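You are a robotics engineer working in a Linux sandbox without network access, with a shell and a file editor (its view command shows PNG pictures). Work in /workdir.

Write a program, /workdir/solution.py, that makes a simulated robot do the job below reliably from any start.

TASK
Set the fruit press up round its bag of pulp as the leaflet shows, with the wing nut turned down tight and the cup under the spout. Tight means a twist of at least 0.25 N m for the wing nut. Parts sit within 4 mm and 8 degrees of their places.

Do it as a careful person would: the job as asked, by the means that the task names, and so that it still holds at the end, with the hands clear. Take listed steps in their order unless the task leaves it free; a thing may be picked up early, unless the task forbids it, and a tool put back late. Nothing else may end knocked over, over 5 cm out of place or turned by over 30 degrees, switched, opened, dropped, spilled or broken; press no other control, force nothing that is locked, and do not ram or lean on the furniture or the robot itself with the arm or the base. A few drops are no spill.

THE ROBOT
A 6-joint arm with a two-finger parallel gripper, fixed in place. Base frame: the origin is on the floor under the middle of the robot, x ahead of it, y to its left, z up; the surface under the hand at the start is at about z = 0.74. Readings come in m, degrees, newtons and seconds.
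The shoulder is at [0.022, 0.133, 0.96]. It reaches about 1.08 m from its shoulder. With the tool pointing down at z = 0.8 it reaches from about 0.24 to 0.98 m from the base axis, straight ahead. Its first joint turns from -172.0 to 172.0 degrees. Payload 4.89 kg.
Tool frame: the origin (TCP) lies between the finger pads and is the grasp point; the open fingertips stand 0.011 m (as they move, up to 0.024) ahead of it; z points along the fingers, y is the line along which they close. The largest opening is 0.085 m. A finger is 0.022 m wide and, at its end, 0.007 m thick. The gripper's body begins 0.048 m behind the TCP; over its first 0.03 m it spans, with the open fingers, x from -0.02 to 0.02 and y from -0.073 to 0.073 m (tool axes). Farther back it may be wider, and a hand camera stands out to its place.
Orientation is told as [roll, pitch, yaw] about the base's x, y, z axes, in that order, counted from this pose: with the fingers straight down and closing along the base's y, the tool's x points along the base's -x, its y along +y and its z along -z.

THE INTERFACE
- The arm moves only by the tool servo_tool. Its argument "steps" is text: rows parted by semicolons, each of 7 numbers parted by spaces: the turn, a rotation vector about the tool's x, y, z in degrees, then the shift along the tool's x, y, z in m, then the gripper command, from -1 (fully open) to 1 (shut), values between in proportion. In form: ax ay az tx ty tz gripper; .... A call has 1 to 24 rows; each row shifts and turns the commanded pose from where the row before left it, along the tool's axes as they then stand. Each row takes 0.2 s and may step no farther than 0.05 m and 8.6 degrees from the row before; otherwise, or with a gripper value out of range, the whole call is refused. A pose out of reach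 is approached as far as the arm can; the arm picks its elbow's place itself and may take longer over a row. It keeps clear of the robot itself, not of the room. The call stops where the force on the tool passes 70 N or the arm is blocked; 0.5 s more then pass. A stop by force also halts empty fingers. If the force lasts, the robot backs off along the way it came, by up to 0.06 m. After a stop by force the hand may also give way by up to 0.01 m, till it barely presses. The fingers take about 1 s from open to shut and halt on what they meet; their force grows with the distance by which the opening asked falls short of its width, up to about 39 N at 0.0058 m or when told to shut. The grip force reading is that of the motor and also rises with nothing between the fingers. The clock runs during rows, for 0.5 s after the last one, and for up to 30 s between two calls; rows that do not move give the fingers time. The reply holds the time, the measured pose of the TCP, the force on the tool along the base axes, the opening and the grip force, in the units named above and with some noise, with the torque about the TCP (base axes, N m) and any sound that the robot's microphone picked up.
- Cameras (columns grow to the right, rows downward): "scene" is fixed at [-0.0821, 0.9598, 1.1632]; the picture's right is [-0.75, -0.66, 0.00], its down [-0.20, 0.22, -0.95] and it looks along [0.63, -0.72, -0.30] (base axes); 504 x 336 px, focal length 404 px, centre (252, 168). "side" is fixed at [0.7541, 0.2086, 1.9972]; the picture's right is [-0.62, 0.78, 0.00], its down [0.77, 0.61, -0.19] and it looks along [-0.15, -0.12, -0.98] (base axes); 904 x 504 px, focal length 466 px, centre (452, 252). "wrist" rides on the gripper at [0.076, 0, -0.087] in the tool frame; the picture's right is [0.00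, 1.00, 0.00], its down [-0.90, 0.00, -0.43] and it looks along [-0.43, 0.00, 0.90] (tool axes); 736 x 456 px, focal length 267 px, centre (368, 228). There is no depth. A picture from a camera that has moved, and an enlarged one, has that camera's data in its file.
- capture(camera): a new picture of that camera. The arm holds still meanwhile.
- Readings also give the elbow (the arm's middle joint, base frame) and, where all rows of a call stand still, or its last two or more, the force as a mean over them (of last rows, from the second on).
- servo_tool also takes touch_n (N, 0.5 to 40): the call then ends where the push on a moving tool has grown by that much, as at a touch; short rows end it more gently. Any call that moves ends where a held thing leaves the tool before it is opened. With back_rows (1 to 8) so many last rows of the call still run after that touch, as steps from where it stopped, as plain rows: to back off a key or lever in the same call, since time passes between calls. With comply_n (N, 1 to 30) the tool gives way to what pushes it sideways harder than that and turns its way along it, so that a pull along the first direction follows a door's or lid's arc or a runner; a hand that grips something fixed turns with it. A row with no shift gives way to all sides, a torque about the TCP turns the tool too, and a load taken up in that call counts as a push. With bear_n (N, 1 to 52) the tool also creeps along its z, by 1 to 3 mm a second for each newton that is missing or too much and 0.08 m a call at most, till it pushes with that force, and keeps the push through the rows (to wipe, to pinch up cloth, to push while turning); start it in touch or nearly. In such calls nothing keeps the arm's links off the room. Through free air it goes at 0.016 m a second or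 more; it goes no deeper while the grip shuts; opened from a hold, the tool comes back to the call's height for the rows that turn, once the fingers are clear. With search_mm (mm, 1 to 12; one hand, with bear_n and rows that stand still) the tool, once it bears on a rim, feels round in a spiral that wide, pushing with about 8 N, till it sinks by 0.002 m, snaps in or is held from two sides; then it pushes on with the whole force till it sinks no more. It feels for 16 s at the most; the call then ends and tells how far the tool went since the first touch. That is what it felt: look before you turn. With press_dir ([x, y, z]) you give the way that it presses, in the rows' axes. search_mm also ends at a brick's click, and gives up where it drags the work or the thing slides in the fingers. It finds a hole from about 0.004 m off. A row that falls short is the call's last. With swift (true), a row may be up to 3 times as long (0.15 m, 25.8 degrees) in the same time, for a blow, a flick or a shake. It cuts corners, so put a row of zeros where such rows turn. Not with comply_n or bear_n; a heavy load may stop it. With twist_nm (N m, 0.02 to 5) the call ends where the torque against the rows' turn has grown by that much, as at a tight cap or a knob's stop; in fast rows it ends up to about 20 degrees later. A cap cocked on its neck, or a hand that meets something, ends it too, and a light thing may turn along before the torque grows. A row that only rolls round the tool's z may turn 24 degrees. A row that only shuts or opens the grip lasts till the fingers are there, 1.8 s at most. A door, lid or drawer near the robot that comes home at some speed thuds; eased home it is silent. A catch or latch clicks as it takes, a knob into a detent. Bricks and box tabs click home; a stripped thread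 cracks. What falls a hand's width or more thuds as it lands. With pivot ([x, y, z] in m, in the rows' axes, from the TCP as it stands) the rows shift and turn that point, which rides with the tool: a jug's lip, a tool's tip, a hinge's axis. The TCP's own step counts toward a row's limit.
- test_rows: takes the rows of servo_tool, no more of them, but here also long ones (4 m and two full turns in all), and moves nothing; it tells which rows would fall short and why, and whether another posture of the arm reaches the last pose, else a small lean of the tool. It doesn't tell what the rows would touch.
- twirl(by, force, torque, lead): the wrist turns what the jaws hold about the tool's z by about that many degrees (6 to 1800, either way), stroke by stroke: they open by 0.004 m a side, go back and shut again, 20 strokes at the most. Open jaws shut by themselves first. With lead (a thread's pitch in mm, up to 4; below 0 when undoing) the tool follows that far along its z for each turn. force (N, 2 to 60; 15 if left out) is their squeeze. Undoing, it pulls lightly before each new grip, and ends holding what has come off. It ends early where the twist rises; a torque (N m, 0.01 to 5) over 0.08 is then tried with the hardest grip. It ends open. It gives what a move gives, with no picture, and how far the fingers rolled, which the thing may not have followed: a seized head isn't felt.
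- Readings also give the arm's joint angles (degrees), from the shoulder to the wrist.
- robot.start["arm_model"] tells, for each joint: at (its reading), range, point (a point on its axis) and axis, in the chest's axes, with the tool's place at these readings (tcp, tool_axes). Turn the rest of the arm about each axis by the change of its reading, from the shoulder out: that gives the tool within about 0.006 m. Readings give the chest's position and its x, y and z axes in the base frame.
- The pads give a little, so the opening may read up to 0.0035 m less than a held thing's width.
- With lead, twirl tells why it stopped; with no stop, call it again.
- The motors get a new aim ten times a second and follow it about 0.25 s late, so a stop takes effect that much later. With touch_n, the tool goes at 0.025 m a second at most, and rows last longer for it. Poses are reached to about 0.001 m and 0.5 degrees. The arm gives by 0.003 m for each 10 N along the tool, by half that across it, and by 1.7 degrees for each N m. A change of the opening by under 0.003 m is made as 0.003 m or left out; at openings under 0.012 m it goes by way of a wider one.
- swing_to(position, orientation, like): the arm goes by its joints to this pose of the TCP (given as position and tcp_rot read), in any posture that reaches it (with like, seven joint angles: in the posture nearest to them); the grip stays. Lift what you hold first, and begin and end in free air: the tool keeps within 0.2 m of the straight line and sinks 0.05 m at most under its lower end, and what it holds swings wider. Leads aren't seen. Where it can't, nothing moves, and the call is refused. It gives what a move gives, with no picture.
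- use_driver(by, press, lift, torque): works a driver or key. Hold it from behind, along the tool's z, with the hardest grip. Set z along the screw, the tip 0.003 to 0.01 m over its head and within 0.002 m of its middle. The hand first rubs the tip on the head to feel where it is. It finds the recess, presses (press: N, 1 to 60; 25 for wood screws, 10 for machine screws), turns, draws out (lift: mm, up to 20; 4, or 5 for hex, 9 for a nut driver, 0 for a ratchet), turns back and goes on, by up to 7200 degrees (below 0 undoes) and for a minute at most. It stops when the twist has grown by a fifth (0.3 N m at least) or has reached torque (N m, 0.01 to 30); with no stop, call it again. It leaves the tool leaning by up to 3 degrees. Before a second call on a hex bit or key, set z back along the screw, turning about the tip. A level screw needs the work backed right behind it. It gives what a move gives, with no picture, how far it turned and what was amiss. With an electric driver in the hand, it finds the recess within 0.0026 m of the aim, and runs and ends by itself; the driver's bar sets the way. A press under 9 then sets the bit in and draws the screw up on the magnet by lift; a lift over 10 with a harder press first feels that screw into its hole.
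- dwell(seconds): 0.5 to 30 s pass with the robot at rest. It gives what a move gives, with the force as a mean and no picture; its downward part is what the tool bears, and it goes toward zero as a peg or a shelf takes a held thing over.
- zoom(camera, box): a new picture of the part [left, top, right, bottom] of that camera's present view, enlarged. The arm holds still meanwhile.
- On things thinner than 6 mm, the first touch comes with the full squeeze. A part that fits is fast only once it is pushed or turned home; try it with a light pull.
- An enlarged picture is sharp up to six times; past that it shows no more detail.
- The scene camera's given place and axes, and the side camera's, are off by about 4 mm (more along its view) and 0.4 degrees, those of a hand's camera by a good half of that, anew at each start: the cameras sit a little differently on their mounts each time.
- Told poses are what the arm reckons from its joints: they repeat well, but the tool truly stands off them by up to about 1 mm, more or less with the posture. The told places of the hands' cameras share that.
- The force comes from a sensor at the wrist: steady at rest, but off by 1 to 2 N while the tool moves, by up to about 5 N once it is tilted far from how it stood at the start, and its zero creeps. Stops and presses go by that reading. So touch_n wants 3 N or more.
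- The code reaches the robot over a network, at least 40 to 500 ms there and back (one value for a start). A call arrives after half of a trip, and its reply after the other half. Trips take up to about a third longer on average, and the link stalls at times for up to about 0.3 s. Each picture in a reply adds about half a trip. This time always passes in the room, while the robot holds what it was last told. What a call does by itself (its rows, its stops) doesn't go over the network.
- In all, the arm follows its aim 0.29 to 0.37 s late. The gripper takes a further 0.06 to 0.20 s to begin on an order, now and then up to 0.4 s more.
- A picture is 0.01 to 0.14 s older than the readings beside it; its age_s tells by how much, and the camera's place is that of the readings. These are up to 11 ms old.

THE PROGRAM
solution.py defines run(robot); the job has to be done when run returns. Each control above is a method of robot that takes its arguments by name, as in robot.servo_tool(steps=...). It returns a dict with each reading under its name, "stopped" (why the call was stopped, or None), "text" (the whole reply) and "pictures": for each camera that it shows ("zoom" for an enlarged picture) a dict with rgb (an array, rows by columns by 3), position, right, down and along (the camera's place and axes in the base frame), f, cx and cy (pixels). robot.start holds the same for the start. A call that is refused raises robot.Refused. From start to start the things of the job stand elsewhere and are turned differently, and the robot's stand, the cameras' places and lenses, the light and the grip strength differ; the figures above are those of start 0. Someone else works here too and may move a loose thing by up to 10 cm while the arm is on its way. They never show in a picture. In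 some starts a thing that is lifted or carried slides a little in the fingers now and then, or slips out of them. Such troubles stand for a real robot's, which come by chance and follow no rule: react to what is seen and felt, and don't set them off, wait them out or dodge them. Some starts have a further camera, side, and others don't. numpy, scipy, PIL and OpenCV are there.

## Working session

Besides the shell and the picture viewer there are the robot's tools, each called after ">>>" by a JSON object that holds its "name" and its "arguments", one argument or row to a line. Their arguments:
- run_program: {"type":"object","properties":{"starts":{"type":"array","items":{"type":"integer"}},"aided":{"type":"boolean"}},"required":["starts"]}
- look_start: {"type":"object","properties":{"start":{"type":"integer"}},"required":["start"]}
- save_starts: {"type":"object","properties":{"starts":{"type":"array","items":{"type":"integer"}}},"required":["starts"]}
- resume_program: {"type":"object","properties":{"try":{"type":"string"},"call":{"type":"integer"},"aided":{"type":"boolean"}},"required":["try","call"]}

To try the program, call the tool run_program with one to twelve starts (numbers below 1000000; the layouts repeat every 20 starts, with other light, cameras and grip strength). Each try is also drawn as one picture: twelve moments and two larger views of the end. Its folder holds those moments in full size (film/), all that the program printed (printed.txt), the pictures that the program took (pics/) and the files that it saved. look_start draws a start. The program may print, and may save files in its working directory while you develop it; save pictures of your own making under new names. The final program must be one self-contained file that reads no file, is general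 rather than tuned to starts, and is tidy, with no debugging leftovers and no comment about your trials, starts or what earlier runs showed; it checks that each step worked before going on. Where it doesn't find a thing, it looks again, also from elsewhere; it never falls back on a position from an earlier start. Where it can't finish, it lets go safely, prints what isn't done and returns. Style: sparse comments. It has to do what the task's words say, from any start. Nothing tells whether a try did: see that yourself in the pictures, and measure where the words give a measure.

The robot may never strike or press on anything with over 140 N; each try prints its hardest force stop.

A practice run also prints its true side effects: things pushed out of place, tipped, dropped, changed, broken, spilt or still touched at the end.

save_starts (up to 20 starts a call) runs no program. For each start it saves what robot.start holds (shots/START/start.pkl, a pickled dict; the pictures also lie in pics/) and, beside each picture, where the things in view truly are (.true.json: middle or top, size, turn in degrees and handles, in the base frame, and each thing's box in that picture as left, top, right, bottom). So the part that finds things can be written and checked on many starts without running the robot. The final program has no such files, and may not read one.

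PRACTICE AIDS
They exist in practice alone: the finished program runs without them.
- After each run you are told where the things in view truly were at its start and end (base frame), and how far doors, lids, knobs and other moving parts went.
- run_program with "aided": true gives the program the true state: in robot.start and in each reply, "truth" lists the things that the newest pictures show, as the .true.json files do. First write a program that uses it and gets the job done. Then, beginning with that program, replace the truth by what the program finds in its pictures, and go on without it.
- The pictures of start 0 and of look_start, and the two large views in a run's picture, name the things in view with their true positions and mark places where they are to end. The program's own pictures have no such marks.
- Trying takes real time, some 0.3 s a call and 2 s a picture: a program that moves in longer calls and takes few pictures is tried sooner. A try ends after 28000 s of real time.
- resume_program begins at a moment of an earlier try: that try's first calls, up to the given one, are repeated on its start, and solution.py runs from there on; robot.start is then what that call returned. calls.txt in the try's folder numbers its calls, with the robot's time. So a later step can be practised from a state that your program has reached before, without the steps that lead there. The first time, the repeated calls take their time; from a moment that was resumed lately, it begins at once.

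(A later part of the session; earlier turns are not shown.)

```bash
cd /workdir && cat src/c_view.py src/d_kinds.py; cat tools/build.py; cat tools/x_trace.py
```

```text
# ---------------------------------------------------------------- pictures and edge fitting

MATERIALS = ["red", "brown", "slat", "pale", "brass", "pulp", "black", "blue", "white", "steel", "paper", "print"]


def camera_of(picture):
    axes = np.column_stack([picture[k] for k in ("right", "down", "along")])
    return pose(picture["position"], Rotation.from_matrix(axes).as_matrix())


class View:
    """A picture of the hand camera; `lens` is its place on the tool and `grey` the table's colour."""

    def __init__(self, picture, tool, width, lens, grey):
        self.tool, self.camera = tool, tool @ lens
        self.f = picture["f"]
        self.centre = np.array([picture["cx"], picture["cy"]]) - 0.5
        self.smooth = cv2.GaussianBlur(np.asarray(picture["rgb"], np.float32)[..., :3], (0, 0), 0.8)
        self.size = np.array(self.smooth.shape[1::-1])
        self.hand = [(hand_mesh(width), tool)]
        self.grey = grey

    @property
    def eye(self):
        return self.camera[:3, 3]

    @cached_property
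    def materials(self):
        """For each material, how much each pixel looks like it."""
        logs = np.log(self.smooth + 6) - np.float32(self.grey)
        light, a, b = logs[..., 1], logs[..., 0] - logs[..., 1], logs[..., 1] - logs[..., 2]
        strength, hue = np.hypot(a, b), np.degrees(np.arctan2(b, a))

        def band(low, high, least):
            return ramp(hue, low - 6, low) * ramp(hue, high + 6, high) * ramp(strength, least / 2, least)

        plain = ramp(strength, 0.2, 0.1)
        light = light - np.median(np.append(light[(plain > 0.5) & (light > -0.3)], np.zeros(5000)))
        blue = cv2.blur(np.clip(b, -0.03, 0.02), (41, 41)) - b
        steel = ramp(strength, 0.32, 0.16) * ramp(light, -1.2, -0.8)
        return np.stack([band(-12, 16, 0.4), band(32, 50, 0.3), band(40, 60, 0.3), band(49, 70, 0.3),
                         band(65, 85, 0.45), band(54, 82, 0.18), plain * ramp(light, -0.45, -0.7),
                         ramp(blue, 0.012, 0.04), plain * ramp(light, -1.2, -0.9), steel,
                         plain * ramp(light, -0.9, -0.6), ramp(strength, 0.08, 0.16)])

    @cached_property
    def ridges(self):
        """For six directions, how strongly an edge runs that way at each pixel."""
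        gx, gy = (cv2.Sobel(np.log(self.smooth + 20), cv2.CV_32F, *order) / 8 for order in ((1, 0), (0, 1)))
        double = ((gy - 1j * gx) ** 2).sum(2)
        strength = ramp(np.sqrt(np.abs(double)), 0.02, 0.07)
        return np.float32([strength * np.maximum(np.cos(np.angle(double) - k * np.pi / 3), 0) ** 2 for k in range(6)])

    def project(self, points):
        q = apply(inv(self.camera), points)
        return self.f * q[..., :2] / np.maximum(q[..., 2:], 1e-3) + self.centre

    def scale(self, point):
        """Pixels to the metre at a point."""
        return self.f / max((point - self.eye) @ self.camera[:3, 2], 0.02)

    def inside(self, pixels, margin=0):
        return np.all((pixels >= margin) & (pixels <= self.size - 1 - margin), -1)

    def sees(self, points, bodies):
        seen = self.inside(self.project(points), 3)
        seen[seen] = ~hidden(self.eye, points[seen], [*bodies, *self.hand])
        return seen

    def sample(self, layers, which, points):
        u, v = np.moveaxis(np.clip(np.rint(self.project(points)), 0, self.size - 1).astype(int), -1, 0)
        return layers[which, v, u]

    def covered(self, bodies):
        """Mask of the pixels that the bodies or the hand take up, and of the picture's border."""
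        mask = np.pad(np.zeros(self.size[::-1] - 2, np.uint8), 1, constant_values=1)
        for mesh, T in [*bodies, *self.hand]:
            points = apply(T, mesh.points)
            ahead = (apply(inv(self.camera), points)[:, 2] > 0.005)[mesh.faces].all(1)
            front = np.linalg.det((points - self.eye)[mesh.faces]) < 0
            for corners in np.clip(self.project(points), -5000, 5000)[mesh.faces[ahead & front]]:
                cv2.fillConvexPoly(mask, np.rint(corners).astype(np.int32), 1)
        return cv2.dilate(mask, np.ones((3, 3))) > 0

    def outline(self, mesh, T, others=(), count=500):
        """Points along the visible edges of a mesh, and the edges' directions, in its own frame."""
        eye = apply(inv(T), self.eye)
        ends = mesh.points[mesh.edges]
        facing = np.einsum("efk,ek->ef", mesh.normals[mesh.edge_faces], unit(eye - ends[:, 0]))
        rim = (facing[:, 0] > 0) != (facing[:, 1] > 0)
        keep = rim | (mesh.sharp & (facing.min(1) > 0.12))
        ends, rim = ends[keep], rim[keep]
        pixels = self.project(apply(T, ends))
        lengths = np.clip(norm(pixels[:, 1] - pixels[:, 0]), 1e-6, 2000)
        total = np.cumsum(lengths)
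        stride = max(3.0, total[-1] / (2 * count))
        marks = np.arange(stride / 2, total[-1], stride)
        which = np.searchsorted(total, marks)
        along = ends[which, 1] - ends[which, 0]
        points = ends[which, 1] - along * ((total[which] - marks) / lengths[which])[:, None]
        seen = self.sees(apply(T, points), [(mesh, T), *others])
        return points[seen], unit(along[seen]), rim[which][seen]

    def find_edges(self, pixels, normals, reach):
        """Offset and strength of the likeliest picture edge across each point."""
        steps = np.arange(-np.ceil(reach) - 3, np.ceil(reach) + 4)
        profile = 0
        for side in (-2, 0, 2):
            at = (pixels + side * normals[:, ::-1] * [1, -1])[:, None] + steps[:, None] * normals[:, None]
            profile = profile + cv2.remap(self.smooth, at.astype(np.float32), None, cv2.INTER_LINEAR,
                                          borderMode=cv2.BORDER_REPLICATE) / 3
        slope = (profile[:, 2:] - profile[:, :-2]) / (profile.mean((1, 2), keepdims=True) + 20)
        grey = slope.mean(2, keepdims=True)
        strength = np.sqrt(grey[..., 0] ** 2 + 3 * ((slope - grey) ** 2).sum(2))
        before, here, after = strength[:, :-2], strength[:, 1:-1], strength[:, 2:]
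        steps = steps[2:-2]
        merit = here / (here + 0.12) * np.exp(-1.5 * (steps / reach) ** 2)
        best = np.argmax(merit * ((here >= before) & (here > after)), 1)
        b, h, a = (s[np.arange(len(best)), best] for s in (before, here, after))
        peak = (h >= b) & (h > a)
        return steps[best] + np.clip(0.5 * (a - b) / np.maximum(2 * h - a - b, 1e-6), -0.5, 0.5), h * peak

    def match(self, T, points, along, reach):
        """Edge equations for small twists of the body and the camera, with their misses, trust and reach."""
        world = apply(T, points)
        pixels = self.project(world)
        normals = unit(self.project(world + 1e-4 * along @ T[:3, :3].T) - pixels)[:, ::-1] * [1, -1]
        q = apply(inv(self.camera), world)
        per_metre = self.f / q[:, 2]
        span = np.clip(reach * np.median(per_metre), 2.5, 60)
        offset, strength = self.find_edges(pixels, normals, span)
        slope = np.c_[normals, -(normals * q[:, :2]).sum(1) / q[:, 2]]
        own = slope @ self.camera[:3, :3].T @ T[:3, :3]
        return (np.c_[own, np.cross(points, own), -slope, -np.cross(q, slope)],
                offset / per_metre, ramp(strength, 0.02, 0.1), span / per_metre)


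def slack(frame, millimetres, degrees):
    """Stiffness of a guess that may be off by so much along and about the axes of `frame`."""
    R, p = frame[:3, :3], frame[:3, 3]
    spread = np.block([[R, np.cross(p, R.T).T], [np.zeros((3, 3)), R]])
    spread = spread * np.r_[np.multiply(millimetres, MM), np.radians(degrees)]
    return np.linalg.inv(spread @ spread.T)


def settle(equations, stiffness, drift):
    """Robust least squares step; `drift` is how far the guess has been left already."""
    J, miss, trust, span = (np.concatenate(part) for part in zip(*equations))
    J, step = J[:, :len(drift)], np.zeros(len(drift))
    share = trust * min(1, 150 / len(miss)) / (0.3 * span + 0.0003) ** 2
    for _ in range(6):
        weighted = J.T * (share / (1 + ((miss - J @ step) / (0.3 * span)) ** 2) ** 2)
        step = np.linalg.solve(weighted @ J + stiffness, weighted @ miss - stiffness @ drift)
    return step


def fit(views, mesh, guess, stiffness, others, reach):
    """Moves a model onto the pictures' edges; also gives the share of its outline that they bear out."""
    T = guess
    for span in np.geomspace(reach, 0.001, 3 + int(2 * np.log2(reach / 0.001))):
        outlines = [(view, *view.outline(mesh, T, others, 250)) for view in views]
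        outlines = [o for o in outlines if o[3].sum() >= 8]
        if not outlines:
            return guess, 0.0
        equations = [view.match(T, points, along, span) for view, points, along, _ in outlines]
        T = T @ twist(settle(equations, stiffness, untwist(inv(guess) @ T)))
    return T, borne_out(outlines, T)


def borne_out(outlines, T):
    checks = [view.match(T, points[rim], along[rim], 0.0015)[1:] for view, points, along, rim in outlines]
    miss, trust, span = (np.concatenate(part) for part in zip(*checks))
    return float(np.mean(ramp(trust, 0, 0.5) * ramp(np.abs(miss) / span, 0.6, 0.3)))


def calibrate(views, mesh, guess, lens):
    """Fits a thing and the camera's place on the tool to views at several turns of the wrist: (support, pose, lens)."""
    T, error = guess, SAME
    stiffness = block_diag(slack(SAME, (20, 20, 0.4), (0.1, 0.1, 10)), slack(SAME, (3, 3, 5), (0.3, 0.3, 0.3)))
    for span in (0.012, 0.008, 0.006, 0.005, 0.004, 0.003, 0.002, 0.0015, 0.001, 0.001):
        for view in views:
            view.camera = view.tool @ lens @ error
        outlines = [(view, *view.outline(mesh, T)) for view in views]
        outlines = [o for o in outlines if o[3].sum() >= 8]
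        if len(outlines) < len(views):
            return 0.0, guess, lens
        equations = [view.match(T, points, along, span) for view, points, along, _ in outlines]
        step = settle(equations, stiffness / len(views), np.r_[untwist(inv(guess) @ T), untwist(error)])
        T, error = T @ twist(step[:6]), error @ twist(step[6:])
    return borne_out(outlines, T), T, lens @ error




# ---------------------------------------------------------------- finding things

class Kind:
    """A sort of thing. `rests` are the ways it can lie, each (turn, period of its yaw), upright first;
    from `tips` it falls upright when let go; `twins` are the turns that leave it looking the same;
    one that `spins` may have any yaw in its place; `proof` is the merit at which a find counts as sure."""

    def __init__(self, name, mesh, colours, rests, twins=(SAME,), tips=(), spins=False,
                 grain=0.005, spacing=0.003, doubts=(), proof=0.64):
        self.name, self.mesh, self.twins, self.spins = name, mesh, twins, spins
        self.grain, self.proof = grain, proof
        self.doubts = [*doubts, *(shift(*(grain * way)) for way in (EY, -EY, EX, -EX))]
        self.sure = 0.97 if doubts else 0.8
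        self.cloud = np.vstack([mesh.points, mesh.scatter(spacing)[0]])
        points, faces = mesh.scatter(0.001 + mesh.radius / 40)
        keep = np.concatenate([np.flatnonzero(mesh.material[faces] == m)[:500 // len(colours)] for m in colours])
        keep = np.random.default_rng(0).permutation(keep)
        self.skin, self.normals = points[keep], mesh.normals[faces[keep]]
        self.paint = np.array([MATERIALS.index(m) for m in mesh.material[faces[keep]]])
        self.main = MATERIALS.index(colours[0])
        self.rests = [(self.laid(T), period) for T, period in rests]
        self.tips = [self.laid(T) for T in tips]

    def laid(self, T):
        points = apply(T, self.mesh.points)
        low, high = points.min(0), points.max(0)
        return shift(*-(low + high)[:2] / 2, -low[2]) @ T

    def nearest_rest(self, T):
        """The rest that is most like the pose T, as (tilt between them, its number, twin of T)."""
        options = [(angle((T @ twin)[2, :3], rest[2, :3]), k, T @ twin)
                   for k, (rest, _) in enumerate(self.rests) for twin in self.twins]
        return min(options, key=lambda o: o[0])

    def lays(self, end=None):
        """Ways to put the thing down, the best first, each with whether it ends upright; rests up to that number."""
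        upright = [(T, True) for T in (self.rests[0][0], *self.tips) if self is not PIN]
        return upright + [(T, False) for T, _ in self.rests[1:end]]

    def miss(self, T, place):
        """How far (m, degrees) the thing at T is from a place."""
        off, middle = inv(place) @ T, self.mesh.middle
        turned = angle(off[:3, 2], EZ) if self.spins else min(gap(off, twin)[1] for twin in self.twins)
        return norm(apply(off, middle) - middle), turned

    def template(self, rest):
        """Surface points that show from above, and pairs of points just outside the outline."""
        points, normals = apply(rest, self.skin), self.normals @ rest[:3, :3].T
        shown = (normals[:, 2] > -0.3) & ~hidden(EZ, points + 0.004 * normals, [(self.mesh, rest)])
        shown = np.flatnonzero(shown)[:120]
        body = apply(rest, self.mesh.points)
        turns = np.radians(np.arange(0, 360, 15))
        ways = np.c_[np.cos(turns), np.sin(turns), 0 * turns]
        sides = (body @ ways.T).max(0) + 1.3 * self.grain
        border = ways / (ways @ ways.T / sides).max(1)[:, None]
        pairs = np.stack([border, border + body[:, 2].max() * EZ])
        return points[shown], normals[shown], self.paint[shown], pairs

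    def colour(self, views, T, others):
        """How well the pictures' colours agree with the thing at T; less where little of it shows.
        The sides of steel mirror what is round them and don't count."""
        points, normals = apply(T, self.skin), self.normals @ T[:3, :3].T
        telling = (self.paint != MATERIALS.index("steel")) | (normals[:, 2] > 0.5)
        agreed, total, shown = 0.0, 1e-6, 0.0
        for view in views:
            facing = telling * np.maximum((normals * unit(view.eye - points)).sum(1), 0)
            weights = facing * view.sees(points, [(self.mesh, T), *others])
            agreed += weights @ view.sample(view.materials, self.paint, points)
            total += weights.sum()
            shown = max(shown, weights.sum() / (facing.sum() + 1e-6))
        return float(agreed / total * min(1, shown / 0.3))

    def weigh(self, views, guess, others, reach, sway=0):
        T, edges = fit(views, self.mesh, guess, lying(self, guess, sway=sway), others, reach)
        return edges * self.colour(views, T, others), T

    def judge(self, views, guess, others, reach=0.007, sway=0):
        """The best fit near a guess as (merit, pose); with `sway` its tilt and height are free too."""
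        middle = pose(self.mesh.middle)
        tilts = [middle @ turn(axis, a) @ inv(middle) for axis in (EX, EY, EZ) for a in (sway, -sway) if sway]
        best = (0.0, guess)
        nudges = [SAME, *tilts, *self.doubts]
        while nudges:
            merit, T = self.weigh(views, best[1] @ nudges[0], others, reach, sway)
< truncated lines 279-281 >
...:
                break
        return best


def merit_of(found):
    return found[0]


def lying(kind, T, millimetres=15, degrees=15, sway=0):
    """Stiffness for a thing that lies on something."""
    level = inv(T) @ pose(apply(T, kind.mesh.middle))
    return slack(level, (millimetres, millimetres, 0.01 + sway / 2), (0.01 + sway, 0.01 + sway, degrees))


def grid(frame, xs, ys, step):
    x, y = np.meshgrid(np.arange(xs[0], xs[1] + step / 2, step), np.arange(ys[0], ys[1] + step / 2, step))
    return apply(frame, np.c_[x.ravel(), y.ravel(), 0 * x.ravel()])


def peaks(scores, yaws, places, kind, rest, count):
    """The best of the scores by yaw and place, as (score, pose)."""
    found = []
    while len(found) < count and scores.size and scores.max() > 0.2:
        i, k = np.unravel_index(scores.argmax(), scores.shape)
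        found.append((scores[i, k], spot(*places[k], yaws[i]) @ rest[0]))
        scores[np.ix_(np.abs(wrap(yaws - yaws[i], rest[1])) < 25, norm(places - places[k]) < 4 * kind.grain)] = 0
    return found


def search(view, kind, places, others, count):
    """Poses among `places` where an upright thing best fits the picture's colours, as (score, pose)."""
    T, period = kind.rests[0]
    points, normals, paint, pairs = kind.template(T)
    scale, covered = view.scale(places.mean(0)), view.covered(others)
    layers = np.zeros_like(view.materials)
    for m in set(paint):
        layers[m] = cv2.GaussianBlur(view.materials[m] * ~covered, (0, 0), 0.25 * kind.grain * scale + 0.3)
    inner = np.where(covered, np.float32(0.3), layers)
    away = cv2.distanceTransform((layers[kind.main] < 0.3).astype(np.uint8), cv2.DIST_L2, 3) / scale
    middles = places + points[:, 2].mean() * EZ
    near = view.sample(away[None], 0, middles) < norm(points[:, :2]).min() + 2 * kind.grain + 0.2 * points[:, 2].max()
    places = places[near & view.inside(view.project(middles))]
    yaws = np.arange(0, period, 10.0)
    scores = np.zeros((len(yaws), len(places)))
    for score, yaw in zip(scores, yaws):
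        R = turn(EZ, yaw)
        rough = view.sample(inner, paint[:20], places[:, None] + apply(R, points[:20])).mean(1)
        best = np.argsort(-rough)[:500]
        at = places[best, None]
        weights = np.maximum(unit(view.eye - at[:, 0]) @ apply(R, normals).T, 0)
        score[best] = (weights * view.sample(inner, paint, at + apply(R, points))).sum(1)
        score[best] /= np.maximum(weights.sum(1), 0.15 * len(points))
        score[best] -= 0.7 * view.sample(layers, kind.main, at[:, None] + apply(R, pairs)).min(1).mean(1)
    return peaks(scores, yaws, places, kind, kind.rests[0], count)


def detect(views, kind, places, others, count):
    """Up to `count` upright things of a kind that aren't among the others, as (merit, pose), the best first."""
    guesses = sorted((g for view in views for g in search(view, kind, places, others, count + 2)), key=merit_of, reverse=True)

    def apart(T, found):
        return all(norm(apply(T, kind.mesh.middle) - apply(U, kind.mesh.middle)) > 0.015 for _, U in found)

    judged, found = [], []
    for _, guess in guesses[:4 * count + 4]:
        sure = [j for j in judged if j[0] > 0.7]
        if len(sure) < count and apart(guess, sure):
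            judged.append(kind.judge(views, guess, others, 1.4 * kind.grain + 0.001))
    for merit, T in sorted(judged, key=merit_of, reverse=True):
        rivals = [(kind.mesh, U) for _, U in found]
        if apart(T, found) and len(found) < count and not overlaps(kind, T, [U for _, U in found]):
            found.append((merit if not rivals else kind.judge(views, T, others + rivals, 0.002)[0], T))
    return found


def overlaps(kind, T, poses):
    tree = cKDTree(apply(T, kind.cloud))
    return any(np.mean(tree.query(apply(U, kind.cloud[::5]))[0] < 0.003) > 0.25 for U in poses)


def clues(view, kind, others, scale):
    """The colours and edges of a picture, blurred to a kind's grain, with those of known things faded."""
    known = np.zeros(view.size[::-1], np.uint8)
    for body in others:
        u, v = np.rint(view.project(apply(body[1], view.outline(*body, count=3000)[0]))).astype(int).T
        known[v, u] = 1
    fresh = (cv2.dilate(known, np.ones((7, 7))) == 0) & ~view.covered([])
    fade = np.where(view.covered(others), np.float32(0.6), np.float32(1))
    blur, spread = 0.25 * kind.grain * scale + 0.3, np.ones([int(0.7 * kind.grain * scale) // 2 * 2 + 1] * 2)
    layers = [*(view.materials * fade), *(cv2.dilate(r * fresh * np.sqrt(fade), spread) for r in view.ridges)]
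    return np.stack([cv2.GaussianBlur(layer, (0, 0), blur) for layer in layers])


def rummage(view, kind, places, others):
    """Poses among `places` where a thing lying any way up best fits colours and edges, as (score, pose)."""
    places = places[view.inside(view.project(places))]
    if not len(places):
        return []
    centre = places[norm(view.project(places) - view.size * (0.5, 0.4)).argmin()]
    layers, found = clues(view, kind, others, view.scale(centre)), []
    for rest in kind.rests:
        skin, normals, paint, _ = kind.template(rest[0])
        skin, paint = skin[normals[:, 2] > 0.2][:40], paint[normals[:, 2] > 0.2][:40]
        yaws = np.arange(0, rest[1], 10.0)
        scores = np.zeros((len(yaws), len(places)))
        for score, yaw in zip(scores, yaws):
            T = spot(*centre, yaw) @ rest[0]
            edge, along, _ = view.outline(kind.mesh, T, count=100)
            if len(edge) < 12:
                continue
            pick = np.random.default_rng(0).permutation(len(edge))[:80]
            edge, ahead = apply(T, edge[pick]), apply(T, edge[pick] + MM * along[pick])
            ways = len(MATERIALS) + np.rint(bearing((view.project(ahead) - view.project(edge)).T) / 30).astype(int) % 6
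            best = np.arange(len(places))
            for n, keep in ((8, 3000), (25, 300), (80, 0)):
                at = places[best, None]
                colours = view.sample(layers, paint[:n // 2], at + apply(turn(EZ, yaw), skin[:n // 2])).mean(1)
                fits = view.sample(layers, ways[:n], at + edge[:n] - centre).mean(1) * (0.3 + 0.7 * colours) ** 0.5
                score[best], best = fits * (keep == 0), best[np.argsort(-fits)[:keep]]
        found += peaks(scores, yaws, places, kind, rest, 3)
    return found


def track(view, kind, T, pads, others):
    """Where a held thing is, which may have slid down or turned between the pads, as (merit, pose)."""
    sag = unit(-pads[2, :3] * (1, 0, 1))
    frame = pads @ turn(EY, np.degrees(np.arctan2(sag[0], sag[2])))
    play = 0.3 if kind is PIN else 1
    best = (0.0, T)
    for turned, down, aside in SLIDES:
        doubt = (0.002 * abs(turned) + 10 * abs(aside)) / play + 3 * abs(down) + 0.02 * (best[0] > 0)
        if best[0] < 0.92 - doubt:
            guess = frame @ shift(aside, 0, down) @ turn(EY, turned) @ inv(frame) @ T
            stiffness = slack(inv(guess) @ frame, (1.2 * play, 0.6, 2), (1, 4 * play, 1.5))
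            U, support = fit([view], kind.mesh, guess, stiffness, others, 0.003)
            paint = 1 if kind is PIN else kind.colour([view], U, others) ** 0.3
            best = max(best, (support * paint - doubt, U), key=merit_of)
    return best


def pitched(*degrees, period=360):
    return [(turn(EY, a), period) for a in degrees]


SLIDES = [(a, z * MM, x * MM) for a in (0, 7, -7, 14, -14, 22, -22)
          for z, x in [(z, 0) for z in (0, 2, 4.5, 7, 10, -3, 14, 18, 22)] + [(3, 3), (3, -3)]]
UP, ROUND, HALF = [(SAME, 360)], [(SAME, 10)], [(SAME, 180)]
SPUN = [turn(EZ, a) for a in range(0, 360, 15)]
ENDS = [SAME, turn(EZ, 180)]
TIPS = (25, 45, 55, 62, 68)

PRESS = Kind("press", press_mesh(), ["red", "pulp", "brown"], UP, grain=0.012, spacing=0.004)
LEAFLET = Kind("leaflet", leaflet_mesh(), ["print", "paper"], UP, grain=0.012, spacing=0.012)
HOLDER = Kind("pin holder", holder_mesh(), ["pale"], HALF, ENDS)
CUP = Kind("cup", cup_mesh(), ["blue"], ROUND + pitched(87) + pitched(180, period=10), SPUN, spins=True, grain=0.002)
BASKET = Kind("basket half", basket_mesh(), ["slat"], pitched(0, 90, -90, 180),
              doubts=[turn(EZ, a) for a in (20, -20, 10, -10, 40, -40)])
PIN = Kind("locking pin", pin_mesh(), ["steel"], HALF + [(turn(EX, 90), 360)] + pitched(99.4), ENDS,
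           grain=0.003, spacing=0.0015, proof=0.6)
PLATE = Kind("half moon plate", plate_mesh(), ["pale"], pitched(0, -90, 180, 146, -146),
             tips=[turn(EX, side * a) for a in (*TIPS, 74) for side in (1, -1)])
BLOCK = Kind("press block", block_mesh(), ["brown"], HALF + pitched(90, period=90),
             [T @ block_roll(a) for T in ENDS for a in (0, 90, 180, 270)])
DISC = Kind("pressure disc", disc_mesh(), ["black"], pitched(0, 180, period=10) + pitched(143), SPUN,
            tips=[turn(EY, a) for a in TIPS], spins=True, proof=0.5)
WASHER = Kind("thrust washer", washer_mesh(), ["brass"], ROUND + pitched(90), SPUN, spins=True, grain=0.003)
NUT = Kind("wing nut", nut_mesh(), ["red"], HALF + [(turn(EX, 90), 360)] + pitched(180, period=180), ENDS,
           tips=[turn(EX, 15), turn(EX, 30), *(turn(EY, a) for a in TIPS)], spins=True, grain=0.004)
import sys,glob
src=''.join(open(f).read() for f in sorted(glob.glob('/workdir/src/*.py'))).rstrip()+'\n'
for f in sys.argv[1:]: src+='\n\n'+open(f).read()
open('/workdir/solution.py','w').write(src)
import pickle,time,traceback
LOG=[]; HOOKS=[]
def log(*a): LOG.append(' '.join(str(x) for x in a))
def mm(v,d=1): return np.round(np.asarray(v,float)*1000,d).tolist()
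def dd(A,B):
    d=inv(A)@B; return f'{mm(d[:3,3])}{np.round(np.degrees(untwist(d)[3:]),1).tolist()}'.replace(' ','')
class Rec:
    def __init__(s,r): s.r=r; s.start=r.start; s.Refused=r.Refused; s.n=0; s.calls=[]; s.truth=None; s.job=None
    def __getattr__(s,name):
        def f(**k):
            s.n+=1; r=getattr(s.r,name)(**k); s.truth=r.get('truth') or s.truth
            s.calls.append((name,k,{a:b for a,b in r.items() if a!='pictures'}))
            if name=='test_rows' and 'row' in str(r.get('would fall short')): log('   ',s.n,'TEST',r['text'][:200])
            if name in('servo_tool','dwell'):
                extra={a:b for a,b in k.items() if a!='steps'}; snd=[f'{a}={b}' for a,b in r.items() if 'sound' in a or 'heard' in a]
                if (r['stopped'] and 'force on the tool changed' not in r['stopped']) or snd: log('   ',s.n,f"t{r['clock']:.0f}",extra,'STOP' ,str(r['stopped'])[11:60],'z',mm(r['position'][2]-.74),'F',r['force'],'M',r['moment'],'w',mm(r['width']),*snd)
            return r
        return f
def traced(job,rec):
    def wrapm(name,after):
        old=getattr(job,name,None)
        if old is None: return
        def f(*a,**k):
            pre=dict(grip=job.grip,t=time.time(),poses={t:t.pose for t in job.things})
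            try: r=old(*a,**k)
            except Trouble as e:
                if not getattr(e,'logged',0): log('  !',rec.n,name,type(e).__name__,str(e)[:120]); e.logged=1
                raise
            m=after(r,pre,*a,**k)
            if m: log(' ',rec.n,name,m)
            return r
        setattr(job,name,f)
    def off(t):
        c=[x for x in rec.truth or [] if t.kind.name in x['name']]
        if not c: return ''
        x=min(c,key=lambda x:norm(x['centre']-t.middle)); return f'T{mm(x["centre"]-t.middle,0)}tilt{x["tilt"]}'.replace(' ','')
    def plan(r,pre,thing,step,*a,**k):
        target=job.press.pose@step.target
        if job.__dict__.get('ahead'): return
        if r is None: return f'none {step.name} {time.time()-pre["t"]:.1f}s'
        g,i,j=r[:3]; A,B=thing.pose@i@g.pose,target@j@g.pose
        return f'{"SPARE "*(step.kind is None)}w{mm(g.width)} at{mm((g.pose@g.pads)[:3,3],0)} bite{mm(lead(g.width)-g.pads[2,3])} lean {angle(A[:3,2],-EZ):.0f}/{angle(B[:3,2],-EZ):.0f} {time.time()-pre["t"]:.1f}s'
    wrapm('plan',plan); lo=job.leads_on
    def leads(*a):
        job.ahead=1; r=lo(*a); job.ahead=0; return r
    job.leads_on=leads
    wrapm('recheck',lambda r,pre,t,*a,**k:f'{r} {dd(pre["poses"][t],t.pose)}')
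    wrapm('pick',lambda r,pre,*a,**k:f'w{mm(job.arm.width)} F{job.arm.force.tolist()}')
    wrapm('sight_load',lambda r,pre,*a,**k:f'{r:.2f} {dd(job.grasp.pads@SAME,job.grip@job.grasp.pose@job.grasp.pads)} {off(job.held)}')
    wrapm('sight_place',lambda r,pre,v,st,*a,**k:dd(job.press.pose@st.target,r))
    wrapm('lower',lambda r,pre,*a,**k:mm(r))
    wrapm('misfit',lambda r,pre,v,t,*a,**k:f'{t.kind.name[:6]} {mm(r[0])} {r[1]:.1f} {r[2]:.2f} at{mm(apply(inv(job.press.pose),t.middle))} {off(t)}')
    wrapm('push_wings',lambda r,pre,n,*a,**k:f'{r} M{max(c[2]["moment"][2] for c in rec.calls[-4:])}')
    wrapm('review',lambda r,pre,*a,**k:(lambda g:g and f'gone {g}')([t.kind.name for t in pre["poses"] if t not in job.things]))
    wrapm('straddle',lambda r,pre,n,*a,**k:f'nut{mm(apply(inv(job.press.pose),n.pose[:3,3]))} w{mm(job.arm.width)} j{job.arm.joints[5]}')
    wrapm('survey',lambda r,pre,*a,**k:f'missing {[k.name for k in job.missing()]} lens {dd(pose((0.076,0,-0.087),(turn(EY,-25.5)@turn(EZ,90))[:3,:3]),job.lens)} press {mm(job.press.pose[:3,3])} {job.back:.1f} leaf {len(job.of_kind(LEAFLET))}')
    for name in ('travel','move','bring','withdraw','sight_nut','release','seat','pick','lower','put_down','choose','aim'): wrapm(name,lambda *a,**k:None)
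    old=job.advance
    def do(step,*a,**k): log('==',rec.n,step.name); return old(step,*a,**k)
    job.advance=do
    def desc(kind,T): r=kind.nearest_rest(T); return f'{mm(apply(inv(job.press.pose)@T,kind.mesh.middle),0)}r{r[1]}+{r[0]:.0f}'.replace(' ','').replace('.0','')
    wrapm('locate',lambda r,pre,v,kind,*a,**k:f'{kind.name[:9]} '+' '.join(f'{m:.2f}{desc(kind,T)}' for m,T in r[:1]+[x for x in r[1:] if gap(x[1],r[0][1])[0]>.004][:2])+f' {time.time()-pre["t"]:.0f}s')
    wrapm('recover',lambda r,pre,kind,*a,**k:f'{r} '+(desc(kind,job.things[-1].pose)+off(job.things[-1]) if r else ''))
    wrapm('drag',lambda r,pre,t,*a,**k:'DRAG '+str([(c[2]['force'],mm(c[2]['position'])) for c in rec.calls[-3:-1]]))
    wrapm('in_place',lambda r,pre,*a,**k:r and 'yes')
    look=job.look; job.shots=[]
    def lk(*a,**k):
        v=look(*a,**k); job.shots.append(dict(n=rec.n,tool=job.arm.tool,width=job.arm.width,lens=job.lens,grey=job.grey,things=[(t.kind.name,t.pose) for t in job.things],held=job.things.index(job.held) if job.held else None)); return v
    job.look=lk
def run(robot):
    rec=Rec(robot); job=Job(rec); traced(job,rec)
    for h in HOOKS: h(job,rec)
    try: job.work(); job.stand_clear()
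    except KeyboardInterrupt: log("END")
    except Exception: log(traceback.format_exc()[-900:]); print('EXC',traceback.format_exc()[-100:])
    print('troubles:',sum(' ! ' in l for l in LOG))
    open('log.txt','w').write('\n'.join(LOG)+'\n'); pickle.dump(dict(calls=rec.calls,shots=job.shots,start={k:v for k,v in robot.start.items() if k!='pictures'},things=[(t.kind.name,t.pose) for t in job.things]),open('rec.pkl','wb'))
    return job
```

```bash
cd /workdir && ls -t v | head -20; ls v | grep -i leaf; ls pics | head; ls runs/022_start60 runs/022_start60/film; ls runs/022_start60/pics | head -12; python3 -m pyflakes --version 2>&1 | head -1
```

```text
m.png
m13.png
m0.png
m1.png
b.png
a.png
a.jpg
b.jpg
c.jpg
wrist.jpg
side.jpg
runs/022_start60:
calls.txt
film
film.png
log.txt
pics
printed.txt
rec.pkl
solution.py

runs/022_start60/film:
00_0s.png
01_42s.png
02_84s.png
03_125s.png
04_184s.png
05_263s.png
06_370s.png
07_513s.png
08_720s.png
09_842s.png
10_985s.png
11_1098s.png
000_scene.json
000_scene.png
000_side.json
000_side.png
000_wrist.json
000_wrist.png
003_wrist.json
003_wrist.png
009_zoom.json
009_zoom.png
013_zoom.json
013_zoom.png
python3.13: No module named pyflakes
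```

View /workdir/runs/022_start60/film.png

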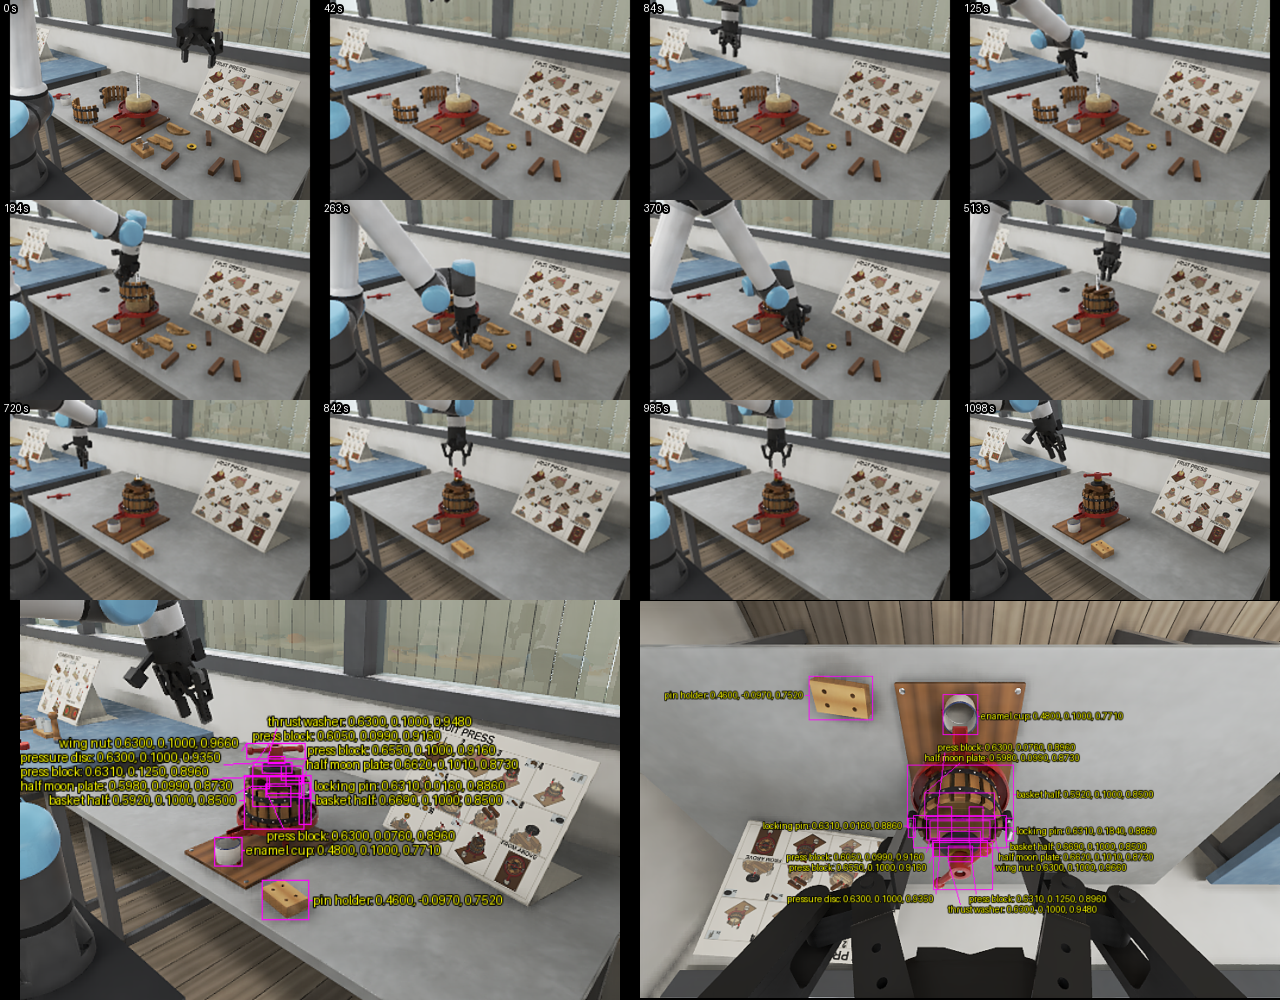

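```bash
cd /workdir && ls runs/022_start60/pics | head -30; head -30 runs/022_start60/calls.txt | cut -c1-200; ls -la v | head -40
```

```text
000_scene.json
000_scene.png
000_side.json
000_side.png
000_wrist.json
000_wrist.png
003_wrist.json
003_wrist.png
009_zoom.json
009_zoom.png
013_zoom.json
013_zoom.png
017_zoom.json
017_zoom.png
023_wrist.json
023_wrist.png
028_zoom.json
028_zoom.png
032_zoom.json
032_zoom.png
038_zoom.json
038_zoom.png
042_zoom.json
042_zoom.png
046_zoom.json
046_zoom.png
051_zoom.json
051_zoom.png
060_zoom.json
060_zoom.png
1 0.1 s test_rows
2 4.5 s servo_tool
3 4.6 s capture
4 5.6 s test_rows
5 11.2 s servo_tool
6 15.0 s servo_tool
7 15.1 s zoom
8 15.3 s test_rows
9 20.4 s servo_tool
10 20.6 s zoom
11 20.8 s test_rows
12 25.9 s servo_tool
13 26.0 s zoom
14 36.5 s test_rows
15 42.1 s servo_tool
16 43.1 s servo_tool
17 43.2 s capture
18 44.0 s test_rows
19 49.6 s servo_tool
20 50.6 s servo_tool
21 50.7 s zoom
22 50.9 s test_rows
23 56.0 s servo_tool
24 56.2 s zoom
25 61.6 s test_rows
26 67.2 s servo_tool
27 70.2 s servo_tool
28 70.3 s zoom
29 70.5 s test_rows
30 75.5 s servo_tool
total 5880
drwxr-xr-x 2 agent agent    4096 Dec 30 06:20 .
drwxr-xr-x 9 agent agent    4096 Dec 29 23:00 ..
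-rw-r--r-- 1 agent agent  363635 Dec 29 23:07 a.jpg
-rw-r--r-- 1 agent agent 1122829 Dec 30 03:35 a.png
-rw-r--r-- 1 agent agent  514074 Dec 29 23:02 b.jpg
-rw-r--r-- 1 agent agent  396463 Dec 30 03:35 b.png
-rw-r--r-- 1 agent agent  581650 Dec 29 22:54 c.jpg
-rw-r--r-- 1 agent agent  521700 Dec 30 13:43 m.png
-rw-r--r-- 1 agent agent  213773 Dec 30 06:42 m0.png
-rw-r--r-- 1 agent agent  102718 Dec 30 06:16 m1.png
-rw-r--r-- 1 agent agent  212834 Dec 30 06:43 m13.png
-rw-r--r-- 1 agent agent  961284 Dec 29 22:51 side.jpg
-rw-r--r-- 1 agent agent  999249 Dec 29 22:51 wrist.jpg
```

View /workdir/v/b.jpg

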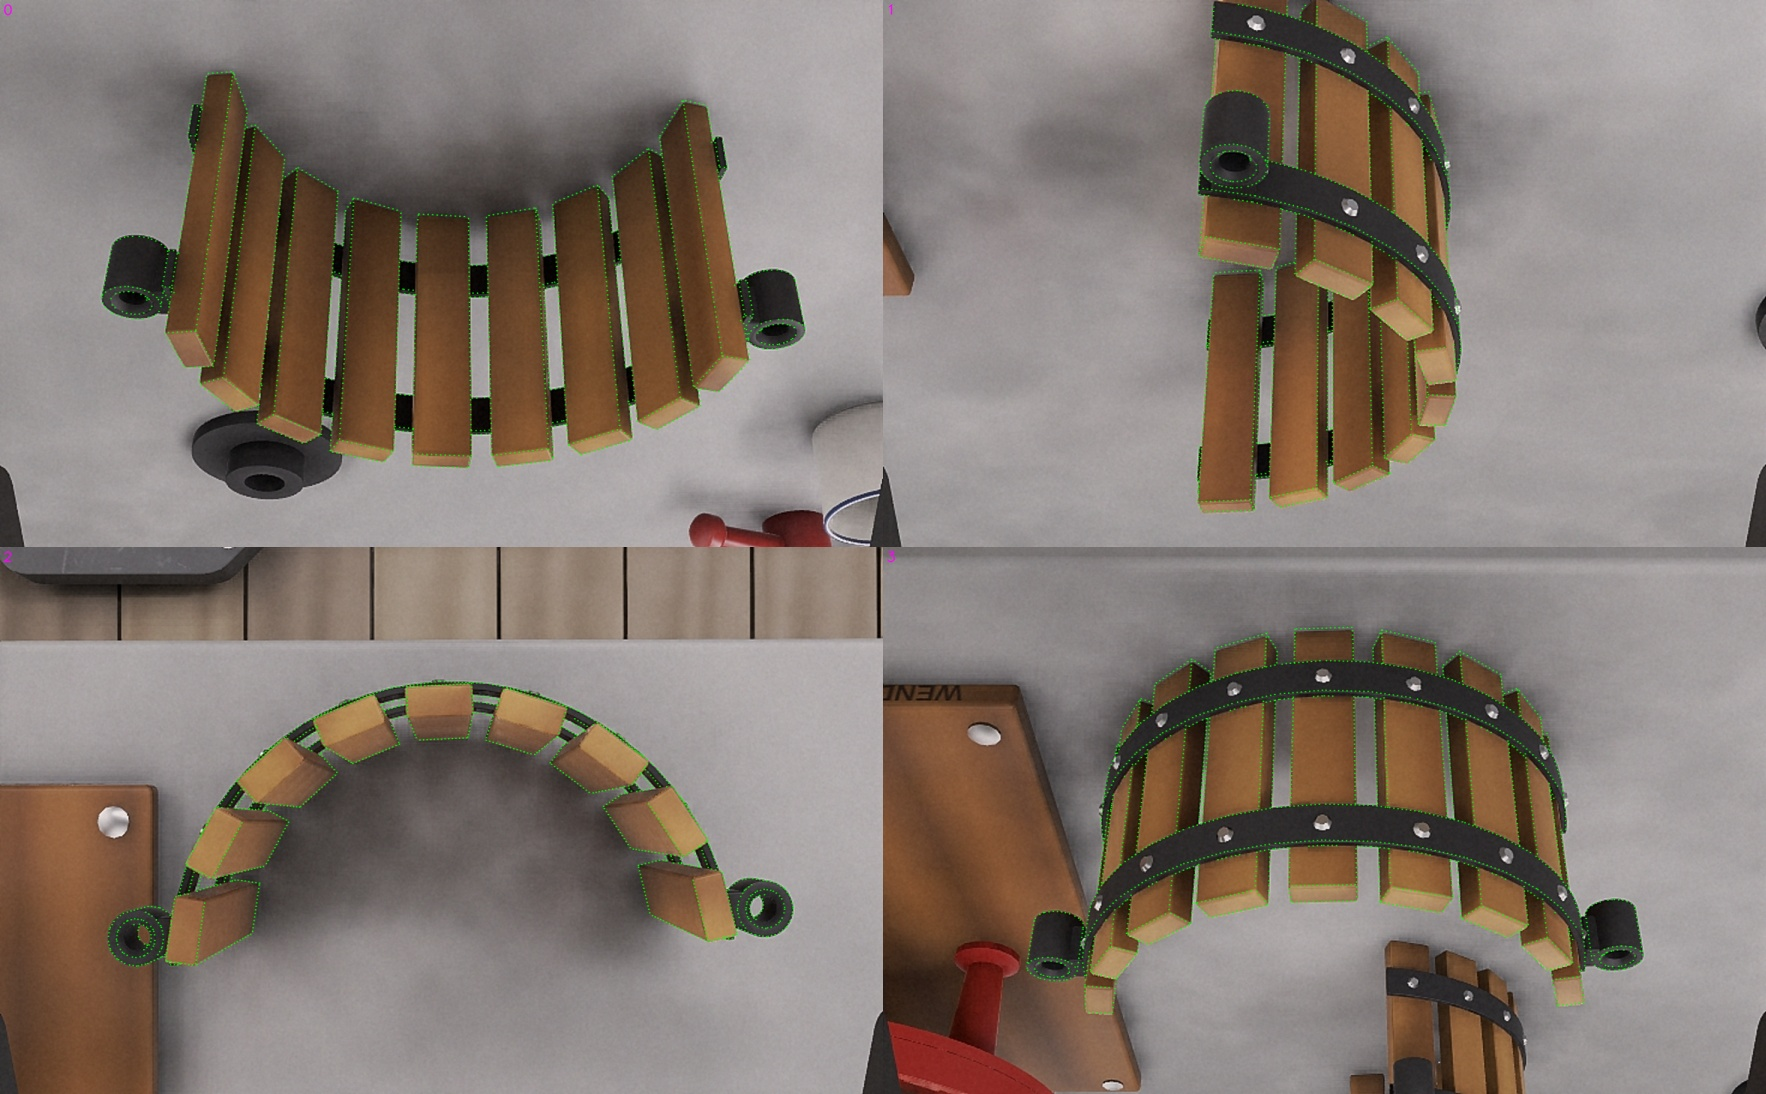

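```bash
cd /workdir && ls runs/002_start0/pics runs/003_start0/pics runs/004_start0/pics | grep png | head -40
```

```text
000_scene.png
000_side.png
000_wrist.png
001_zoom.png
004_wrist.png
007_wrist.png
010_wrist.png
011_zoom.png
000_scene.png
000_side.png
000_wrist.png
004_wrist.png
005_zoom.png
006_zoom.png
007_zoom.png
008_zoom.png
009_zoom.png
010_zoom.png
011_zoom.png
012_zoom.png
013_zoom.png
018_wrist.png
019_zoom.png
023_wrist.png
024_zoom.png
028_wrist.png
029_zoom.png
032_wrist.png
033_zoom.png
037_wrist.png
038_zoom.png
042_wrist.png
043_zoom.png
046_wrist.png
047_zoom.png
051_wrist.png
052_zoom.png
056_wrist.png
057_zoom.png
061_wrist.png
```

```bash
cd /workdir && python3 - <<'E'
from PIL import Image
fs=[f'runs/003_start0/pics/{n:03d}_zoom.png' for n in range(5,14)]
ims=[Image.open(f).convert('RGB') for f in fs]
print([i.size for i in ims])
w,h=620,384
m=Image.new('RGB',(3*w,3*h))
for k,i in enumerate(ims): m.paste(i.resize((w,h)),((k%3)*w,(k//3)*h))
m.save('v/leaf.jpg',quality=88)
E
```

```text
[(736, 456), (736, 456), (736, 456), (736, 456), (736, 456), (736, 456), (736, 456), (736, 456), (736, 456)]
```

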